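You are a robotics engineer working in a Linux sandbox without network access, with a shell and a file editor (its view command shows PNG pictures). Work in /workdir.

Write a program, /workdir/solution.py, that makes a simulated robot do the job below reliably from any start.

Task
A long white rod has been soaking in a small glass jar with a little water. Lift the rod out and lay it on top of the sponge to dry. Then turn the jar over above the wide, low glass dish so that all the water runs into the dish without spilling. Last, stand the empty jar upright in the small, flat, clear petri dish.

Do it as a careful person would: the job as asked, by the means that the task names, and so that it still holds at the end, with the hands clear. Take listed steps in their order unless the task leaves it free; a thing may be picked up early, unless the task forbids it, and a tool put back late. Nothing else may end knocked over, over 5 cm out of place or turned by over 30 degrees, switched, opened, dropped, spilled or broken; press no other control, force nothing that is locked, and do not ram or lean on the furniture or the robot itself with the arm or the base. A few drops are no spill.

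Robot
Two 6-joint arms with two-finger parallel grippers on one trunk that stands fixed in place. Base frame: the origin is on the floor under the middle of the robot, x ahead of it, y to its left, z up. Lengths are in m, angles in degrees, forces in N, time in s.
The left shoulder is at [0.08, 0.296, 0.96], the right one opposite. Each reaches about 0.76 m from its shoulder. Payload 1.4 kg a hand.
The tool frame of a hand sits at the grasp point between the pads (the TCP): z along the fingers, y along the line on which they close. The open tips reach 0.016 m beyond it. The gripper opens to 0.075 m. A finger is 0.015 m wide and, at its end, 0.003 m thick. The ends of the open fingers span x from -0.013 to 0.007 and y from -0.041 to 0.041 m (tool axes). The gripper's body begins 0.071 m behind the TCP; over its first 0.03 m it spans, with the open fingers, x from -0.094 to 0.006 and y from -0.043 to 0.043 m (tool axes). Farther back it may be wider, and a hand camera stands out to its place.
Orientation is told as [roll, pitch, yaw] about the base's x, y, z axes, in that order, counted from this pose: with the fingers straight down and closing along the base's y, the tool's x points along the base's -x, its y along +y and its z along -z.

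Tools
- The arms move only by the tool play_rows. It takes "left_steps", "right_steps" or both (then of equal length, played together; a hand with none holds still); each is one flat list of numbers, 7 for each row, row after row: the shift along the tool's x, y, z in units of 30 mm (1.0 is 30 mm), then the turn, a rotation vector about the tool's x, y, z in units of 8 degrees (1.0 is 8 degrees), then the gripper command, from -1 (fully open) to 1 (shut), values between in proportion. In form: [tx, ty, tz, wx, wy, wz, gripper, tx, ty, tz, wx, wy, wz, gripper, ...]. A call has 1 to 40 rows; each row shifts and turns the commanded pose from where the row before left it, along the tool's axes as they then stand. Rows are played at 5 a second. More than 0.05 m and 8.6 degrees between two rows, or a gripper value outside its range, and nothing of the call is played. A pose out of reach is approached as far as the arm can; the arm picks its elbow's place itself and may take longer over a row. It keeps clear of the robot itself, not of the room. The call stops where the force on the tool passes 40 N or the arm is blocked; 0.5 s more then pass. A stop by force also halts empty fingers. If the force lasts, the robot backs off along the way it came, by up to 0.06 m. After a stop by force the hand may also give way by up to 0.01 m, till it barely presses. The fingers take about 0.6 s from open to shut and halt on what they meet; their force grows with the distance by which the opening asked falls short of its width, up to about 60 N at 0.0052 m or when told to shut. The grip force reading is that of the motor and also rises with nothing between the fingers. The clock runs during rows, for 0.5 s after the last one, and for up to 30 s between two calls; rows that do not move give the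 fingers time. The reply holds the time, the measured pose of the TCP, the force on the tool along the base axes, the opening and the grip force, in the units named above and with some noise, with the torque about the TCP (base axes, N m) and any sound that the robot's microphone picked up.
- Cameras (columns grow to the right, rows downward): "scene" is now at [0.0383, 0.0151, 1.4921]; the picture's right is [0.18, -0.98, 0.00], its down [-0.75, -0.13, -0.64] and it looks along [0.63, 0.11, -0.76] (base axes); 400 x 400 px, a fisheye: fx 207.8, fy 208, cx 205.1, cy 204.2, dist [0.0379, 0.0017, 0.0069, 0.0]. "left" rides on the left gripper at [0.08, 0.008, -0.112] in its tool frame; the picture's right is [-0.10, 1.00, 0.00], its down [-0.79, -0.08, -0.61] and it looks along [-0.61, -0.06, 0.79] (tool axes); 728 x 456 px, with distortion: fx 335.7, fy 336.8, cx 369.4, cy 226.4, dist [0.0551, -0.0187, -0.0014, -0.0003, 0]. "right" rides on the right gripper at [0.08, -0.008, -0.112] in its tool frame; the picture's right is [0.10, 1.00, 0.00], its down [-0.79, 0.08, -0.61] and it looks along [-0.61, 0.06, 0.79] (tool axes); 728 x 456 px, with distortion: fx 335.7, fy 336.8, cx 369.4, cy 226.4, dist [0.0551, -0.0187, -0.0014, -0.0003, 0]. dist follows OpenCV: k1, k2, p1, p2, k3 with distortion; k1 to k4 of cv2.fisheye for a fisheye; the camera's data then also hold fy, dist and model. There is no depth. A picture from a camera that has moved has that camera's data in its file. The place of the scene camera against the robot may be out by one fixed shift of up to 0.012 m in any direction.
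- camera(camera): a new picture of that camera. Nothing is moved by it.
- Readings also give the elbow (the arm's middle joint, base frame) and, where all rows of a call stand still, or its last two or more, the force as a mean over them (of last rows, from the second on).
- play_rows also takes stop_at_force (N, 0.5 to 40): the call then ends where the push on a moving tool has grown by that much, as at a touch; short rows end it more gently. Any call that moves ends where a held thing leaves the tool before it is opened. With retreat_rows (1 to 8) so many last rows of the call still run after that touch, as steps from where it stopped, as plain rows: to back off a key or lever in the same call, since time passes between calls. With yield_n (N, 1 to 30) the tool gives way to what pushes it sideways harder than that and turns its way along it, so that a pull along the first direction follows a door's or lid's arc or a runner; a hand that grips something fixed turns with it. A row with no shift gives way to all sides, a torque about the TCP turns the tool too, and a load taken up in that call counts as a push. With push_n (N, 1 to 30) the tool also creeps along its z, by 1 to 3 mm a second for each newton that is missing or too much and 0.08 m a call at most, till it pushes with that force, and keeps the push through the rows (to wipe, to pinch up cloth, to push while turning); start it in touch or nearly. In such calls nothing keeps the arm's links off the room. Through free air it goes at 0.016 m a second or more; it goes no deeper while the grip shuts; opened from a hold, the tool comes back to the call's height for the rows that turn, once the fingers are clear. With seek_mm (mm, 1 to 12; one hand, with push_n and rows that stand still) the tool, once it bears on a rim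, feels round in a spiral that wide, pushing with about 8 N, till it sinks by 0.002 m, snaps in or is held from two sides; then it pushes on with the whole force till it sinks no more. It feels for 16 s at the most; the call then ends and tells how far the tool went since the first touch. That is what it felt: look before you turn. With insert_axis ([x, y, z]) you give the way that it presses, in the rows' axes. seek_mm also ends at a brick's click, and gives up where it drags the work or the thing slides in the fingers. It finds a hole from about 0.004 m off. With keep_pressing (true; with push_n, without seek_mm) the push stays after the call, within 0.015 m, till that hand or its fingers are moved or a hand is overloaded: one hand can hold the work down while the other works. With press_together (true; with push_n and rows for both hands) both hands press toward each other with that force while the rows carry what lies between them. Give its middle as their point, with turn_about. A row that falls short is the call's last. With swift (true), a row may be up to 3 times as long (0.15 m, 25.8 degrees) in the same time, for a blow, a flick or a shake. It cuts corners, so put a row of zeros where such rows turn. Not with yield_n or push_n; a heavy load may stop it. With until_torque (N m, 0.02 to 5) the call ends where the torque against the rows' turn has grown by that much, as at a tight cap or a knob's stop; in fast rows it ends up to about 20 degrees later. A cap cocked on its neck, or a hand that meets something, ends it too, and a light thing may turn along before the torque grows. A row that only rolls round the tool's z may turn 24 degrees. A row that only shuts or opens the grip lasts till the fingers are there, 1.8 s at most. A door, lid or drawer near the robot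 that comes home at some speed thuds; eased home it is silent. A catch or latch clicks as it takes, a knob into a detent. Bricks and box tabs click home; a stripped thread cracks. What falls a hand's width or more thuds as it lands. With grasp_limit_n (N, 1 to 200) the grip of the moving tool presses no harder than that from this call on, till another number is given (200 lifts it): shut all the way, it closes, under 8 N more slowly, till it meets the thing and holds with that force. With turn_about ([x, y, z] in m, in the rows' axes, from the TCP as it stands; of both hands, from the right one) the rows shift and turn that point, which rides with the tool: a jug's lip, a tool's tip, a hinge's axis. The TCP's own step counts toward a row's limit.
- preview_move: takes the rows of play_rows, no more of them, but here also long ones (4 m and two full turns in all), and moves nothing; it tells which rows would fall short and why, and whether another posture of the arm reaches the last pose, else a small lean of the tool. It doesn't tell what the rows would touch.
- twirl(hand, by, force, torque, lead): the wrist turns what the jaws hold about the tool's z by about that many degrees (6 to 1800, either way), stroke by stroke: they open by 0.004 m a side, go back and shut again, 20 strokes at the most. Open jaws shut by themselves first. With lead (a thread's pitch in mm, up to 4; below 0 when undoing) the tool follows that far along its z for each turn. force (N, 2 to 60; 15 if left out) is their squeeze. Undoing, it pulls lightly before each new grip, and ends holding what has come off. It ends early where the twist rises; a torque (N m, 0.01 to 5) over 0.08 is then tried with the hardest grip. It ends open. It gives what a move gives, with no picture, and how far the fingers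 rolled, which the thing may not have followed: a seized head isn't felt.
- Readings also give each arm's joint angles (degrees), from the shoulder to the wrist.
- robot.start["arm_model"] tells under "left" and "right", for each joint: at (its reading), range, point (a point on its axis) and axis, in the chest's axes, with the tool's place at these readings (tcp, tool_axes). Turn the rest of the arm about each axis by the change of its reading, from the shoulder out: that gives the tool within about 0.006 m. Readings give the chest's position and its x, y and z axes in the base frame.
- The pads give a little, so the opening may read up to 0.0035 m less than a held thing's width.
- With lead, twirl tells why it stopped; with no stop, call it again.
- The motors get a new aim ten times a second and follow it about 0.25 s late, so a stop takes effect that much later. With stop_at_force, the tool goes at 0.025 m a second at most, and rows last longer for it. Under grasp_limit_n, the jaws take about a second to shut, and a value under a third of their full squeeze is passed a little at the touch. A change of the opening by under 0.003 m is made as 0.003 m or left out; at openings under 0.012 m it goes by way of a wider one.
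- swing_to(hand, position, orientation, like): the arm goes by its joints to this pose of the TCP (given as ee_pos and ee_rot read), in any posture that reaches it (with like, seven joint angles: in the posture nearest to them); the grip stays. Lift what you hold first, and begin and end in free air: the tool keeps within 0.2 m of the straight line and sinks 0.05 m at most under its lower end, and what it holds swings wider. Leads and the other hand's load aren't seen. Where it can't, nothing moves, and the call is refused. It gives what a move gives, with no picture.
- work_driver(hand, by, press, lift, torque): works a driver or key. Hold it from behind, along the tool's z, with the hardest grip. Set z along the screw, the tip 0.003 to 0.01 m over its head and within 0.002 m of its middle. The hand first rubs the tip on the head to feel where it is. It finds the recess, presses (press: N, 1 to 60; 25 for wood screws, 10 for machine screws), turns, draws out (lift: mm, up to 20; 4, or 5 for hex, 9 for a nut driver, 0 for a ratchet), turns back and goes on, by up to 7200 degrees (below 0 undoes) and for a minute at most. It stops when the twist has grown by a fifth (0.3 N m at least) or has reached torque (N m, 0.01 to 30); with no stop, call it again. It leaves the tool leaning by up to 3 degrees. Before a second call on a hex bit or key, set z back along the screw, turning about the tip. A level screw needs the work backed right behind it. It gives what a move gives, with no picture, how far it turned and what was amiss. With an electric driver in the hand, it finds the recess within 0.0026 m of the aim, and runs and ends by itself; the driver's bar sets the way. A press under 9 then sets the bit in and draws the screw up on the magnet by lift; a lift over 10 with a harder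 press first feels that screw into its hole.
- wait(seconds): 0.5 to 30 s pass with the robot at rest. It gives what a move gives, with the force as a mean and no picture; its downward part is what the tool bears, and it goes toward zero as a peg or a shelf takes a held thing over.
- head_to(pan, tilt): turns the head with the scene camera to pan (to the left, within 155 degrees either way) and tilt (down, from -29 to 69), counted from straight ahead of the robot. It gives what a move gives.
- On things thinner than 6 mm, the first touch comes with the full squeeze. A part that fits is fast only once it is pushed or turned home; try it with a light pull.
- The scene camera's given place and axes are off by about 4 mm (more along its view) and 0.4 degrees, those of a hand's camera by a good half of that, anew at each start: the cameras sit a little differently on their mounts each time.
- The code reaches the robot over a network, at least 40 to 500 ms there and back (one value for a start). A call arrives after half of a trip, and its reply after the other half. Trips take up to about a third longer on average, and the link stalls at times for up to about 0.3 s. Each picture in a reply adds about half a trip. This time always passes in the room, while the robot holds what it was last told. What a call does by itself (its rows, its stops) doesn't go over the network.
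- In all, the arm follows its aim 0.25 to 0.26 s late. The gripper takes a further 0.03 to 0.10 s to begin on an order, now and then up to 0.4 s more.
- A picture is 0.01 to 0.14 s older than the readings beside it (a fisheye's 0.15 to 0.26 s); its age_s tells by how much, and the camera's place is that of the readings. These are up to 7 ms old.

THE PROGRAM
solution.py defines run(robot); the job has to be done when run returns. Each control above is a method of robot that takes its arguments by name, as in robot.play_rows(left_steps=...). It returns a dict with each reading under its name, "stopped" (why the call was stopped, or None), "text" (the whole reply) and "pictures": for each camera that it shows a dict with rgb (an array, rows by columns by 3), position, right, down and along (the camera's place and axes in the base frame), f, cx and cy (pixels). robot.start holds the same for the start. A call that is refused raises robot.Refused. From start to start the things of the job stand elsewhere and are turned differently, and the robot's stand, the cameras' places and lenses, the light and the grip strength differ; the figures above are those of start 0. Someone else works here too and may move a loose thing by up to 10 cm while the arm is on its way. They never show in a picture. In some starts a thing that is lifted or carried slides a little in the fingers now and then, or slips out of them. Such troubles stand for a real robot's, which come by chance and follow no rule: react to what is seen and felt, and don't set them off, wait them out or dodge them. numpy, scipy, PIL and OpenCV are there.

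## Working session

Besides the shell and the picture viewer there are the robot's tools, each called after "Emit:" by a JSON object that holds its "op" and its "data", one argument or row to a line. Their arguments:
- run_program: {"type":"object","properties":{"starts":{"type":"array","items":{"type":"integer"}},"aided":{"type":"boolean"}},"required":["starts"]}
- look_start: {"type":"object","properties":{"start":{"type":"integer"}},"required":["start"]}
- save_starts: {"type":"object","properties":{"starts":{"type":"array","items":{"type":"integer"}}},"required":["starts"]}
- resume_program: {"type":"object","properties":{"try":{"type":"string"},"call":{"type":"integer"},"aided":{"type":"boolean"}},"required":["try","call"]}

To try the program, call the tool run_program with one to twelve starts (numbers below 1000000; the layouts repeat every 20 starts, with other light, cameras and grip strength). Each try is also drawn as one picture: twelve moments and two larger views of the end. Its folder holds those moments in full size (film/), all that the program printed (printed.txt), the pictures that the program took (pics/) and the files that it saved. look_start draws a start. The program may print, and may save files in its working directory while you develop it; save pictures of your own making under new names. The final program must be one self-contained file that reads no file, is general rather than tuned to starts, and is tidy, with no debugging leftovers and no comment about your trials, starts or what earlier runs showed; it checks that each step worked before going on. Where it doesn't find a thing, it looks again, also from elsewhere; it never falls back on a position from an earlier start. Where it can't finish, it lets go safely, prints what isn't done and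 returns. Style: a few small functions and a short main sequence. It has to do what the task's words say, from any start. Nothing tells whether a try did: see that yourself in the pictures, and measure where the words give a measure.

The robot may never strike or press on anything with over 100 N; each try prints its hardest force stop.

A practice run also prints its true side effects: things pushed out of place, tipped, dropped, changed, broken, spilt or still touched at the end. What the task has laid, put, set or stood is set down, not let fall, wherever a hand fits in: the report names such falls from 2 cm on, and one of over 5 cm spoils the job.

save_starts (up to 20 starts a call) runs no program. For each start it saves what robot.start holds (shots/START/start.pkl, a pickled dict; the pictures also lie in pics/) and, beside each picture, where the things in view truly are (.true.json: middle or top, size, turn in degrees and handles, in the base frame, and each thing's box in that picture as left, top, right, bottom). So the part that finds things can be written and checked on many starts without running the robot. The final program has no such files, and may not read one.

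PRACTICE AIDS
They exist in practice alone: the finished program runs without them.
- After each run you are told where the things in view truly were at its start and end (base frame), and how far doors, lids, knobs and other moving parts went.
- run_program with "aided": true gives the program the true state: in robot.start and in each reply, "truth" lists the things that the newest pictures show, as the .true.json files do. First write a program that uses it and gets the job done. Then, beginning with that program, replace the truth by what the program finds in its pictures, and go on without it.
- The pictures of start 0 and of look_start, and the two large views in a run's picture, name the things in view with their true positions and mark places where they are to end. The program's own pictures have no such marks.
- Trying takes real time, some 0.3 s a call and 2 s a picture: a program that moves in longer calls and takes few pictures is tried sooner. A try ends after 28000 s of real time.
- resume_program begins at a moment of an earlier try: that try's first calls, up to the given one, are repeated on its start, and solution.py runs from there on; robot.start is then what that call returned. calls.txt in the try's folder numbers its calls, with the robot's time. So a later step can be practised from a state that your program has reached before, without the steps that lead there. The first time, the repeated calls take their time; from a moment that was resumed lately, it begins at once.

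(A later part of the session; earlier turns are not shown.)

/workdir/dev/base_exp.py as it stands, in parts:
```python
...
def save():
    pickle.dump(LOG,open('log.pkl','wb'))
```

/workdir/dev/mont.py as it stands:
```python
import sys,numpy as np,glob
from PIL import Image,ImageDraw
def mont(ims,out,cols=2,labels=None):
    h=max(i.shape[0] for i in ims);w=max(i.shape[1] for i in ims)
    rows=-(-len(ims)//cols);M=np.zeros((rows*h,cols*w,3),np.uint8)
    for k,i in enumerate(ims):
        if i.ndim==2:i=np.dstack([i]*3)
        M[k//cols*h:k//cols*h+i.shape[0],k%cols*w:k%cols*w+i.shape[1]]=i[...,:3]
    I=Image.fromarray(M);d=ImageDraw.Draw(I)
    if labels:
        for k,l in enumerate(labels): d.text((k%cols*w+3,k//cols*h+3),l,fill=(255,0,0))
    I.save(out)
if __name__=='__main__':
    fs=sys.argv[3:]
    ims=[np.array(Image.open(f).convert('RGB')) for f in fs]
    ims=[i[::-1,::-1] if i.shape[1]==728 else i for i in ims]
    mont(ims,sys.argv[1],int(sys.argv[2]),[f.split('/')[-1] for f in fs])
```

Emit:
{"op": "run_program", "data": {
  "starts": [21,25,28,29,30,31,32,33,34,35,37,39]
}}

```text
start 21: the program ran to its end; ended at 182 s after 95 calls; force stops 0; side effects: none; picture: runs/028_start21/film.png
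truly, at the start (base frame, m): white stirring rod middle [0.651, -0.029, 0.98], turned -45.0 degrees; sponge middle [0.513, 0.01, 0.896]; rod jar middle [0.636, -0.014, 0.935], turned -45.0 degrees; crystallising dish middle [0.59, 0.185, 0.922], turned -127.0 degrees; petri dish middle [0.652, -0.175, 0.887], turned -57.0 degrees; lab wipes box middle [0.545, 0.468, 1.051], turned -56.0 degrees; masking tape roll middle [0.771, -0.255, 0.904], turned -45.0 degrees
truly, at the end (base frame, m): white stirring rod middle [0.508, 0.014, 0.916], turned -153.0 degrees; sponge middle [0.513, 0.01, 0.896]; rod jar middle [0.659, -0.176, 0.939], turned -60.0 degrees; crystallising dish middle [0.59, 0.185, 0.922], turned -127.0 degrees; petri dish middle [0.654, -0.176, 0.887], turned -56.0 degrees; lab wipes box middle [0.545, 0.468, 1.051], turned -56.0 degrees; masking tape roll middle [0.771, -0.255, 0.904], turned -45.0 degrees

start 25: the program ran to its end; ended at 206 s after 96 calls; force stops 0; side effects: none; picture: runs/028_start25/film.png
truly, at the start (base frame, m): white stirring rod middle [0.651, -0.029, 0.98], turned -45.0 degrees; sponge middle [0.515, -0.084, 0.896]; rod jar middle [0.636, -0.014, 0.935], turned -45.0 degrees; crystallising dish middle [0.602, 0.195, 0.922], turned -37.0 degrees; petri dish middle [0.632, -0.16, 0.887], turned -132.0 degrees; lab wipes box middle [0.545, 0.468, 1.051], turned -56.0 degrees; masking tape roll middle [0.771, -0.255, 0.904], turned -45.0 degrees
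truly, at the end (base frame, m): white stirring rod middle [0.514, -0.075, 0.916], turned -172.0 degrees; sponge middle [0.515, -0.084, 0.896]; rod jar middle [0.629, -0.159, 0.939], turned -57.0 degrees; crystallising dish middle [0.602, 0.195, 0.922], turned -37.0 degrees; petri dish middle [0.634, -0.16, 0.887], turned -132.0 degrees; lab wipes box middle [0.545, 0.468, 1.051], turned -56.0 degrees; masking tape roll middle [0.771, -0.255, 0.904], turned -45.0 degrees
truly, parts that move: grey spray bottle trigger turns from 0 (shut) to 20 (open) degrees: -0 at the start, -0 to -0 on the way, -0 at the end

start 28: the program ran to its end; ended at 223 s after 105 calls; force stops 0; side effects: none; picture: runs/028_start28/film.png
truly, at the start (base frame, m): white stirring rod middle [0.686, -0.064, 0.98], turned -45.0 degrees; sponge middle [0.576, -0.098, 0.896]; rod jar middle [0.672, -0.049, 0.935], turned -45.0 degrees; crystallising dish middle [0.63, 0.125, 0.922], turned 48.0 degrees; petri dish middle [0.634, -0.247, 0.887], turned -110.0 degrees; lab wipes box middle [0.581, 0.433, 1.051], turned -56.0 degrees; masking tape roll middle [0.806, -0.29, 0.904], turned -45.0 degrees
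truly, at the end (base frame, m): white stirring rod middle [0.575, -0.085, 0.916], turned -176.0 degrees; sponge middle [0.576, -0.098, 0.896]; rod jar middle [0.63, -0.247, 0.939], turned -63.0 degrees; crystallising dish middle [0.63, 0.125, 0.922], turned 47.0 degrees; petri dish middle [0.635, -0.247, 0.887], turned -110.0 degrees; lab wipes box middle [0.581, 0.433, 1.051], turned -56.0 degrees; masking tape roll middle [0.806, -0.29, 0.904], turned -45.0 degrees

start 29: the program ran to its end; ended at 9 s after 4 calls; force stops 0; side effects: none; picture: runs/028_start29/film.png
truly, at the start (base frame, m): white stirring rod middle [0.651, -0.029, 0.98], turned -45.0 degrees; sponge middle [0.499, -0.022, 0.896]; rod jar middle [0.636, -0.014, 0.935], turned -45.0 degrees; crystallising dish middle [0.562, 0.18, 0.922], turned -45.0 degrees; petri dish middle [0.552, -0.19, 0.887], turned 123.0 degrees; lab wipes box middle [0.545, 0.468, 1.051], turned -56.0 degrees; masking tape roll middle [0.771, -0.255, 0.904], turned -45.0 degrees
truly, at the end (base frame, m): white stirring rod middle [0.651, -0.029, 0.98], turned -45.0 degrees; sponge middle [0.499, -0.022, 0.896]; rod jar middle [0.636, -0.014, 0.935], turned -45.0 degrees; crystallising dish middle [0.562, 0.18, 0.922], turned -45.0 degrees; petri dish middle [0.552, -0.19, 0.887], turned 123.0 degrees; lab wipes box middle [0.545, 0.468, 1.051], turned -56.0 degrees
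~~^^^^^^^^^^^^^^^^^^^^^^^^^^^^^^^^^^^^^^^^^^^^^^^
  File "solution.py", line 538, in lookout
    return first((pose for pose in poses if arm.slack(pose) > 3 * DEG), "look there")
  File "solution.py", line 530, in first
    raise Trouble("no way to " + what)
<run_path>.Trouble: no way to look there

start 30: the program ran to its end; ended at 104 s after 50 calls; force stops 0; side effects: rod jar is still touched; picture: runs/028_start30/film.png
truly, at the start (base frame, m): white stirring rod middle [0.651, -0.029, 0.98], turned -45.0 degrees; sponge middle [0.479, 0.039, 0.896]; rod jar middle [0.636, -0.014, 0.935], turned -45.0 degrees; crystallising dish middle [0.605, 0.185, 0.922], turned 124.0 degrees; petri dish middle [0.566, -0.086, 0.887], turned 60.0 degrees; lab wipes box middle [0.545, 0.468, 1.051], turned -56.0 degrees; masking tape roll middle [0.771, -0.255, 0.904], turned -45.0 degrees
truly, at the end (base frame, m): white stirring rod middle [0.475, 0.041, 0.916], turned -141.0 degrees; sponge middle [0.479, 0.039, 0.896]; rod jar middle [0.64, -0.018, 0.961], turned -46.0 degrees; crystallising dish middle [0.605, 0.185, 0.922], turned 124.0 degrees; petri dish middle [0.566, -0.086, 0.887], turned 60.0 degrees; masking tape roll middle [0.771, -0.255, 0.904], turned -45.0 degrees; lab wipes box middle [0.545, 0.468, 1.051], turned -56.0 degrees; calculator middle [0.94, -0.315, 0.89], turned -65.0 degrees
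n.py", line 797, in run
    pour(robot, arm, world, held)
    ~~~~^^^^^^^^^^^^^^^^^^^^^^^^^
  File "solution.py", line 731, in pour
    path = pour_path(arm, held)
  File "solution.py", line 727, in pour_path
    raise Trouble("the dish is out of reach")
<run_path>.Trouble: the dish is out of reach

start 31: the program ran to its end; ended at 162 s after 74 calls; force stops 0; side effects: none; picture: runs/028_start31/film.png
truly, at the start (base frame, m): white stirring rod middle [0.651, -0.029, 0.98], turned -45.0 degrees; sponge middle [0.483, -0.002, 0.896]; rod jar middle [0.636, -0.014, 0.935], turned -45.0 degrees; crystallising dish middle [0.592, 0.175, 0.922], turned -39.0 degrees; petri dish middle [0.589, -0.235, 0.887], turned 117.0 degrees; lab wipes box middle [0.545, 0.468, 1.051], turned -56.0 degrees; masking tape roll middle [0.771, -0.255, 0.904], turned -45.0 degrees
truly, at the end (base frame, m): white stirring rod middle [0.657, -0.016, 0.979], turned -52.0 degrees; sponge middle [0.483, -0.002, 0.896]; rod jar middle [0.636, -0.014, 0.935], turned -45.0 degrees; crystallising dish middle [0.592, 0.175, 0.922], turned -39.0 degrees; petri dish middle [0.589, -0.235, 0.887], turned 117.0 degrees; lab wipes box middle [0.545, 0.468, 1.051], turned -56.0 degrees
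p(ticks, times, column) for column in fine.T]).T)
    ~~~~~~~~~^^^^^^^^^^^^^^^^^^^^^^^^^^^^^^^^^^^^^^^^^^^^^^^^^^^^^^^^^^^^^^^^^^^^
  File "solution.py", line 466, in play
    raise Trouble("the %s arm fell short (%s)" % (self.side, stop))
<run_path>.Trouble: the right arm fell short (out of reach)

start 32: the program ran to its end; ended at 189 s after 98 calls; force stops 0; side effects: none; picture: runs/028_start32/film.png
truly, at the start (base frame, m): white stirring rod middle [0.651, -0.029, 0.98], turned -45.0 degrees; sponge middle [0.515, -0.071, 0.896]; rod jar middle [0.636, -0.014, 0.935], turned -45.0 degrees; crystallising dish middle [0.562, 0.18, 0.922], turned -45.0 degrees; petri dish middle [0.591, -0.236, 0.887], turned 128.0 degrees; lab wipes box middle [0.545, 0.468, 1.051], turned -56.0 degrees; masking tape roll middle [0.771, -0.255, 0.904], turned -45.0 degrees
truly, at the end (base frame, m): white stirring rod middle [0.506, -0.06, 0.916], turned -153.0 degrees; sponge middle [0.515, -0.071, 0.896]; rod jar middle [0.592, -0.238, 0.939], turned -66.0 degrees; crystallising dish middle [0.562, 0.18, 0.922], turned -45.0 degrees; petri dish middle [0.595, -0.236, 0.887], turned 128.0 degrees; lab wipes box middle [0.545, 0.468, 1.051], turned -56.0 degrees; masking tape roll middle [0.771, -0.255, 0.904], turned -45.0 degrees
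truly, parts that move: grey spray bottle trigger turns from 0 (shut) to 20 (open) degrees: -0 at the start, -0 to -0 on the way, -0 at the end

start 33: the program ran to its end; ended at 208 s after 99 calls; force stops 0; side effects: none; picture: runs/028_start33/film.png
truly, at the start (base frame, m): white stirring rod middle [0.616, -0.064, 0.98], turned -45.0 degrees; sponge middle [0.474, -0.082, 0.896]; rod jar middle [0.601, -0.049, 0.935], turned -45.0 degrees; crystallising dish middle [0.5, 0.161, 0.922], turned 141.0 degrees; petri dish middle [0.605, -0.195, 0.887], turned 139.0 degrees; lab wipes box middle [0.51, 0.433, 1.051], turned -56.0 degrees; masking tape roll middle [0.736, -0.29, 0.904], turned -45.0 degrees
truly, at the end (base frame, m): white stirring rod middle [0.466, -0.076, 0.916], turned -151.0 degrees; sponge middle [0.474, -0.082, 0.896]; rod jar middle [0.604, -0.197, 0.939], turned -60.0 degrees; crystallising dish middle [0.5, 0.161, 0.922], turned 141.0 degrees; petri dish middle [0.606, -0.195, 0.887], turned 139.0 degrees; lab wipes box middle [0.51, 0.433, 1.051], turned -56.0 degrees; masking tape roll middle [0.736, -0.29, 0.904], turned -45.0 degrees
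truly, parts that move: grey spray bottle trigger turns from 0 (shut) to 20 (open) degrees: -0 at the start, -0 to -0 on the way, -0 at the end

start 34: the program ran to its end; ended at 154 s after 73 calls; force stops 0; side effects: rod jar is still touched; picture: runs/028_start34/film.png
truly, at the start (base frame, m): white stirring rod middle [0.651, -0.029, 0.98], turned -45.0 degrees; sponge middle [0.501, 0.026, 0.896]; rod jar middle [0.636, -0.014, 0.935], turned -45.0 degrees; crystallising dish middle [0.593, 0.185, 0.922], turned 134.0 degrees; petri dish middle [0.555, -0.17, 0.887], turned 35.0 degrees; lab wipes box middle [0.545, 0.468, 1.051], turned -56.0 degrees; masking tape roll middle [0.771, -0.255, 0.904], turned -45.0 degrees
truly, at the end (base frame, m): white stirring rod middle [0.502, 0.028, 0.916], turned -163.0 degrees; sponge middle [0.501, 0.026, 0.896]; rod jar middle [0.031, 0.05, 1.105], turned 0.0 degrees; crystallising dish middle [0.593, 0.185, 0.922], turned 134.0 degrees; petri dish middle [0.555, -0.17, 0.887], turned 35.0 degrees; lab wipes box middle [0.545, 0.468, 1.051], turned -56.0 degrees
p(ticks, times, column) for column in fine.T]).T)
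    ~~~~~~~~~^^^^^^^^^^^^^^^^^^^^^^^^^^^^^^^^^^^^^^^^^^^^^^^^^^^^^^^^^^^^^^^^^^^^
  File "solution.py", line 466, in play
    raise Trouble("the %s arm fell short (%s)" % (self.side, stop))
<run_path>.Trouble: the right arm fell short (out of reach)

start 35: the program ran to its end; ended at 9 s after 4 calls; force stops 0; side effects: none; picture: runs/028_start35/film.png
truly, at the start (base frame, m): white stirring rod middle [0.616, 0.007, 0.98], turned -45.0 degrees; sponge middle [0.453, 0.075, 0.896]; rod jar middle [0.601, 0.021, 0.935], turned -45.0 degrees; crystallising dish middle [0.562, 0.2, 0.922], turned 132.0 degrees; petri dish middle [0.531, -0.111, 0.887], turned -46.0 degrees; lab wipes box middle [0.51, 0.504, 1.051], turned -56.0 degrees; masking tape roll middle [0.736, -0.22, 0.904], turned -45.0 degrees; yellow spray bottle middle [0.679, -0.607, 1.06], turned -10.0 degrees
truly, at the end (base frame, m): white stirring rod middle [0.616, 0.007, 0.98], turned -45.0 degrees; sponge middle [0.453, 0.075, 0.896]; rod jar middle [0.601, 0.021, 0.935], turned -45.0 degrees; crystallising dish middle [0.562, 0.2, 0.922], turned 132.0 degrees; petri dish middle [0.531, -0.111, 0.887], turned -46.0 degrees; lab wipes box middle [0.51, 0.504, 1.051], turned -56.0 degrees
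~~^^^^^^^^^^^^^^^^^^^^^^^^^^^^^^^^^^^^^^^^^^^^^^^
  File "solution.py", line 538, in lookout
    return first((pose for pose in poses if arm.slack(pose) > 3 * DEG), "look there")
  File "solution.py", line 530, in first
    raise Trouble("no way to " + what)
<run_path>.Trouble: no way to look there

start 37: the program ran to its end; ended at 232 s after 99 calls; force stops 0; side effects: none; picture: runs/028_start37/film.png
truly, at the start (base frame, m): white stirring rod middle [0.651, 0.042, 0.98], turned -45.0 degrees; sponge middle [0.535, -0.008, 0.896]; rod jar middle [0.636, 0.057, 0.935], turned -45.0 degrees; crystallising dish middle [0.562, 0.251, 0.922], turned -45.0 degrees; petri dish middle [0.574, -0.164, 0.887], turned 51.0 degrees; lab wipes box middle [0.545, 0.539, 1.051], turned -56.0 degrees; masking tape roll middle [0.771, -0.184, 0.904], turned -45.0 degrees; yellow spray bottle middle [0.715, -0.571, 1.06], turned -10.0 degrees
truly, at the end (base frame, m): white stirring rod middle [0.527, 0.0, 0.916], turned -138.0 degrees; sponge middle [0.535, -0.008, 0.896]; rod jar middle [0.572, -0.165, 0.939], turned -62.0 degrees; crystallising dish middle [0.562, 0.251, 0.922], turned -45.0 degrees; petri dish middle [0.576, -0.164, 0.887], turned 51.0 degrees; lab wipes box middle [0.545, 0.539, 1.051], turned -56.0 degrees; masking tape roll middle [0.771, -0.184, 0.904], turned -45.0 degrees

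start 39: the program ran to its end; ended at 9 s after 4 calls; force stops 0; side effects: none; picture: runs/028_start39/film.png
truly, at the start (base frame, m): white stirring rod middle [0.616, -0.064, 0.98], turned -45.0 degrees; sponge middle [0.453, -0.042, 0.896]; rod jar middle [0.601, -0.049, 0.935], turned -45.0 degrees; crystallising dish middle [0.552, 0.122, 0.922], turned 51.0 degrees; petri dish middle [0.534, -0.19, 0.887], turned -135.0 degrees; lab wipes box middle [0.51, 0.433, 1.051], turned -56.0 degrees; masking tape roll middle [0.736, -0.29, 0.904], turned -45.0 degrees
truly, at the end (base frame, m): white stirring rod middle [0.616, -0.064, 0.98], turned -45.0 degrees; sponge middle [0.453, -0.042, 0.896]; rod jar middle [0.601, -0.049, 0.935], turned -45.0 degrees; crystallising dish middle [0.552, 0.122, 0.922], turned 51.0 degrees; petri dish middle [0.534, -0.19, 0.887], turned -135.0 degrees; lab wipes box middle [0.51, 0.433, 1.051], turned -56.0 degrees
~~^^^^^^^^^^^^^^^^^^^^^^^^^^^^^^^^^^^^^^^^^^^^^^^
  File "solution.py", line 538, in lookout
    return first((pose for pose in poses if arm.slack(pose) > 3 * DEG), "look there")
  File "solution.py", line 530, in first
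    raise Trouble("no way to " + what)
<run_path>.Trouble: no way to look there
```

```bash
cd /workdir/runs; for s in 29 35 39; do echo == $s; head -8 028_start$s/dbg.txt | cut -c1-120; done; for s in 30 31 34; do echo == $s; grep -E 'loc|gap|  !|grasp' 028_start$s/dbg.txt | cut -c1-130 | head -48; done
```

```text
== 29
  loc 2 scene sponge OK [-1.    0.92] [ 0.499 -0.013 -0.918] 
  loc 2 scene jar OK [-1.    0.86] [ 0.449 -0.019] 
  loc 2 scene dish OK [-1.    0.95] [0.564 0.19 ] 
  loc 4 right sponge OK [0.8  0.79] [ 0.503 -0.014 -0.928] 
  loc 4 right jar OK [0.27 0.69] [ 0.411 -0.073] 
  loc 4 right dish OK [0.97 0.97] [0.569 0.19 ] 
  loc 4 right petri OK [-1.    0.74] [ 0.556 -0.182] 
Traceback (most recent call last):
== 35
  loc 2 scene sponge OK [-1.    0.89] [ 0.457  0.081 -1.173] 
  loc 2 scene jar OK [-1.    0.92] [0.406 0.062] 
  loc 2 scene dish OK [-1.    0.92] [0.566 0.206] 
  loc 4 right sponge OK [0.9 0.9] [ 0.457  0.083 -1.152] 
  loc 4 right jar OK [0.39 0.7 ] [0.395 0.011] 
  loc 4 right dish OK [0.87 0.92] [0.564 0.207] 
  loc 4 right petri OK [-1.    0.74] [ 0.53  -0.108] 
Traceback (most recent call last):
== 39
  loc 2 scene sponge OK [-1.    0.96] [ 0.447 -0.043 -0.68 ] 
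  loc 2 scene jar OK [-1.    0.86] [ 0.389 -0.029] 
  loc 2 scene dish OK [-1.    0.99] [0.547 0.122] 
  loc 4 right sponge OK [0.87 0.88] [ 0.454 -0.044 -0.65 ] 
  loc 4 right jar OK [0.41 0.75] [ 0.379 -0.085] 
  loc 4 right dish OK [0.99 0.99] [0.558 0.126] 
  loc 4 right petri OK [-1.    0.65] [ 0.539 -0.189] 
Traceback (most recent call last):
== 30
  loc 2 scene sponge OK [-1.   0.9] [ 0.484  0.033 -0.95 ] 
  loc 2 scene jar OK [-1.    0.92] [ 0.641 -0.023] 
  loc 2 scene dish OK [-1.    0.98] [0.613 0.176] 
  loc 4 right sponge OK [0.91 0.9 ] [ 0.485  0.034 -0.891] 
  loc 4 right jar OK [0.82 0.82] [ 0.645 -0.02 ] 
  loc 4 right dish OK [1. 1.] [0.615 0.18 ] 
  loc 4 right petri -- [-1.    0.07] [0. 0.] 
  loc 6 right sponge OK [0.94 0.94] [ 0.487  0.034 -0.931] 
  loc 6 right jar OK [0.85 0.86] [ 0.645 -0.02 ] 
  loc 6 right dish OK [1. 1.] [0.615 0.18 ] 
  loc 6 right petri -- [-1.   -0.02] [0. 0.] 
  loc 8 right sponge OK [0.72 0.71] [ 0.488  0.034 -0.928] 
  loc 8 right jar OK [0.87 0.88] [ 0.646 -0.019] 
  loc 8 right dish OK [0.97 0.97] [0.616 0.18 ] 
  loc 8 right petri -- [-1.    0.09] [0. 0.] 
  loc 9 scene jar OK [0.89 0.91] [ 0.646 -0.02 ] 
  loc 9 right rod in jar OK [1. 1.] [ 0.647 -0.02  -0.789  0.46 ] 
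  loc 11 right jar -- [0.16 0.33] [ 0.647 -0.02 ] 
  loc 11 right rod in jar OK [0.84 0.84] [ 0.646 -0.02  -0.798  0.457] 
  loc 13 right rod in jar OK [0.85 0.88] [ 0.646 -0.02  -0.797  0.458] 
rod gap 0.0066
rod gap 0.0066
  loc 20 scene sponge OK [0.9 0.9] [ 0.488  0.035 -0.933] 
  loc 22 right sponge -- [0.45 0.43] [ 0.488  0.035 -0.933] 
  loc 22 right jar OK [0.69 0.69] [ 0.645 -0.02 ] 
  loc 22 right petri OK [-1.    0.52] [ 0.572 -0.088] 
  loc 23 scene sponge OK [0.9  0.91] [ 0.488  0.035 -0.934] 
  loc 26 right sponge -- [0.46 0.39] [ 0.488  0.035 -0.934] 
  loc 26 right petri -- [0.33 0.19] [ 0.572 -0.088] 
  loc 27 scene sponge OK [0.73 0.74] [ 0.488  0.035 -0.934] 
  loc 38 right sponge -- [0.5  0.48] [ 0.488  0.035 -0.934] 
  loc 38 right jar OK [0.91 0.91] [ 0.646 -0.02 ] 
  loc 38 right dish OK [0.96 0.97] [0.617 0.181] 
  loc 38 right petri OK [0.57 0.48] [ 0.572 -0.088] 
jar grasp 0.022694815104713422 [ 0. 32.] 0.065
  loc 40 right jar OK [0.95 0.95] [ 0.645 -0.02 ] 
  loc 42 right jar OK [0.9  0.89] [ 0.646 -0.02 ] 
jar gap 0.0626
jar gap 0.0626 [-0.128  0.017 -0.031 -0.062  0.129 -0.045]
== 31
  loc 2 scene sponge OK [-1.    0.93] [ 0.494 -0.004 -0.911] 
  loc 2 scene jar OK [-1.   0.9] [ 0.678 -0.408] 
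  loc 2 scene dish OK [-1.    0.92] [0.604 0.174] 
  loc 4 right sponge -- [0.   0.08] [ 0.495 -0.003 -0.911] 
  loc 4 right jar OK [0.5  0.61] [ 0.616 -0.291] 
  loc 4 right dish -- [0.   0.34] [0.604 0.174] 
  loc 4 right petri -- [-1.    0.15] [0. 0.] 
  loc 6 right sponge -- [0.   0.05] [ 0.495 -0.003 -0.911] 
  loc 6 right jar OK [0.61 0.62] [ 0.618 -0.291] 
  loc 6 right dish -- [0.   0.29] [0.604 0.174] 
  loc 6 right petri -- [-1.   0.2] [0. 0.] 
  loc 8 right sponge -- [0.21 0.2 ] [ 0.495 -0.003 -0.911] 
  loc 8 right jar OK [0.51 0.61] [ 0.654 -0.279] 
  loc 8 right dish -- [0.23 0.39] [0.604 0.174] 
  loc 8 right petri -- [-1.    0.16] [0. 0.] 
  loc 9 scene jar OK [0.66 0.66] [ 0.664 -0.26 ] 
  loc 9 right rod in jar -- [0.46 0.46] [ 0.664 -0.26   2.053  0.454] 
  loc 11 right jar -- [0.13 0.36] [ 0.664 -0.26 ] 
  loc 11 right rod in jar OK [0.77 0.75] [ 0.663 -0.255  2.049  0.441] 
  loc 14 right rod in jar OK [0.63 0.65] [ 0.663 -0.255  2.092  0.442] 
rod gap 0.0
rod gap 0.0
  loc 21 scene sponge OK [0.92 0.92] [ 0.477 -0.01  -0.92 ] 
  loc 23 right sponge -- [0.43 0.37] [ 0.477 -0.01  -0.92 ] 
  loc 23 right jar -- [0.02 0.4 ] [ 0.663 -0.256] 
  loc 23 right petri -- [-1.    0.14] [0. 0.] 
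  loc 24 scene sponge OK [0.92 0.93] [ 0.477 -0.01  -0.923] 
  loc 27 right sponge -- [0.46 0.38] [ 0.477 -0.01  -0.923] 
  loc 27 right petri -- [-1.    0.24] [0. 0.] 
  loc 28 scene sponge OK [0.92 0.93] [ 0.477 -0.01  -0.923] 
  loc 38 right sponge -- [0.   0.08] [ 0.477 -0.01  -0.923] 
  loc 38 right jar -- [0.52 0.54] [ 0.664 -0.256] 
  loc 38 right dish -- [0.33 0.44] [0.586 0.166] 
  loc 38 right petri -- [-1.    0.29] [0. 0.] 
jar grasp 0.03279590231813946 [ 0. 32.] 0.065
  loc 40 right jar OK [0.41 0.58] [ 0.775 -0.123] 
  loc 42 right jar -- [0.37 0.54] [ 0.775 -0.123] 
jar gap 0.0
jar gap 0.0 [ 0.091  0.689  1.354  1.336 -0.07   0.122]
  loc 54 right dish -- [0.   0.24] [0.587 0.164] 
  loc 55 scene dish OK [0.93 0.93] [0.587 0.164] 
jar gap 0.0
    ! 73 right hand out of reach, approached as far as the arm can: row 8 (row 8: the arm would meet the robot's body; short by 0.
== 34
  loc 2 scene sponge OK [-1.    0.89] [0.496 0.032 1.193] 
  loc 2 scene jar OK [-1.   0.9] [ 0.631 -0.009] 
  loc 2 scene dish OK [-1.    0.98] [0.591 0.19 ] 
  loc 4 right sponge OK [0.9 0.9] [0.499 0.037 1.204] 
  loc 4 right jar OK [0.86 0.85] [ 0.638 -0.006] 
  loc 4 right dish OK [0.93 0.97] [0.595 0.19 ] 
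  loc 4 right petri -- [-1.    0.11] [0. 0.] 
  loc 6 right sponge OK [0.92 0.92] [0.5   0.03  1.194] 
  loc 6 right jar OK [0.82 0.82] [ 0.638 -0.01 ] 
  loc 6 right dish OK [0.87 0.87] [0.593 0.188] 
  loc 6 right petri -- [-1.    0.07] [0. 0.] 
  loc 8 right sponge OK [0.66 0.64] [0.499 0.028 1.197] 
  loc 8 right jar OK [0.82 0.88] [ 0.636 -0.012] 
  loc 8 right dish OK [0.96 0.96] [0.59  0.187] 
  loc 8 right petri -- [-1.    0.07] [0. 0.] 
  loc 9 scene jar OK [0.86 0.89] [ 0.634 -0.013] 
  loc 9 right rod in jar OK [1. 1.] [ 0.635 -0.013 -0.792  0.459] 
  loc 11 right jar -- [0.25 0.44] [ 0.635 -0.013] 
  loc 11 right rod in jar OK [0.84 0.85] [ 0.634 -0.013 -0.803  0.457] 
  loc 13 right rod in jar OK [0.83 0.86] [ 0.634 -0.013 -0.803  0.457] 
rod gap 0.0061
rod gap 0.0061
  loc 20 scene sponge OK [0.89 0.89] [0.497 0.028 1.193] 
  loc 22 right sponge -- [0.49 0.48] [0.497 0.028 1.193] 
  loc 22 right jar OK [0.96 0.97] [ 0.631 -0.014] 
  loc 22 right petri -- [-1.    0.06] [0. 0.] 
  loc 23 scene sponge OK [0.88 0.89] [0.495 0.027 1.193] 
  loc 26 right sponge -- [0.46 0.43] [0.495 0.027 1.193] 
  loc 26 right petri -- [-1.    0.07] [0. 0.] 
  loc 27 scene sponge OK [0.77 0.78] [0.495 0.027 1.193] 
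  loc 37 right sponge OK [0.59 0.58] [0.495 0.027 1.194] 
  loc 37 right jar OK [0.88 0.91] [ 0.631 -0.014] 
  loc 37 right dish OK [0.92 0.95] [0.589 0.187] 
  loc 37 right petri -- [-1.    0.05] [0. 0.] 
jar grasp 0.03279590231813946 [ 0. 32.] 0.065
  loc 39 right jar OK [0.91 0.91] [ 0.632 -0.014] 
  loc 41 right jar OK [0.79 0.74] [ 0.632 -0.014] 
jar gap 0.0624
jar gap 0.0624 [ 0.034 -0.096 -0.565  0.251  0.171  0.107]
  loc 54 right dish -- [0.25 0.33] [0.588 0.186] 
  loc 55 scene dish OK [0.97 0.97] [0.588 0.186] 
jar gap 0.0624
    ! 72 right hand out of reach, approached as far as the arm can: row 26 (row 26: the arm would meet the robot's body; short by 
```

```bash
cd /workdir/runs; python ../dev/mont.py /tmp/m1.png 2 $(ls 028_start34/pics/*right.png | sed -n '2,4p;9p') $(ls 028_start30/pics/*right.png | sed -n '2,3p') $(ls 028_start29/pics/*right.png | sed -n '2p') $(ls 028_start31/pics/*right.png | sed -n '2p'); python - <<'E'
from PIL import Image
import glob
ims=[Image.open(sorted(glob.glob('028_start%d/pics/*scene.png'%s))[1]).crop((80,110,340,300)).resize((780,570),Image.BICUBIC) for s in (29,35,31,34)]
M=Image.new('RGB',(1560,1140))
for k,i in enumerate(ims): M.paste(i,(k%2*780,k//2*570))
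M.save('/tmp/m2.png')
E
```

```text
(no output)
```

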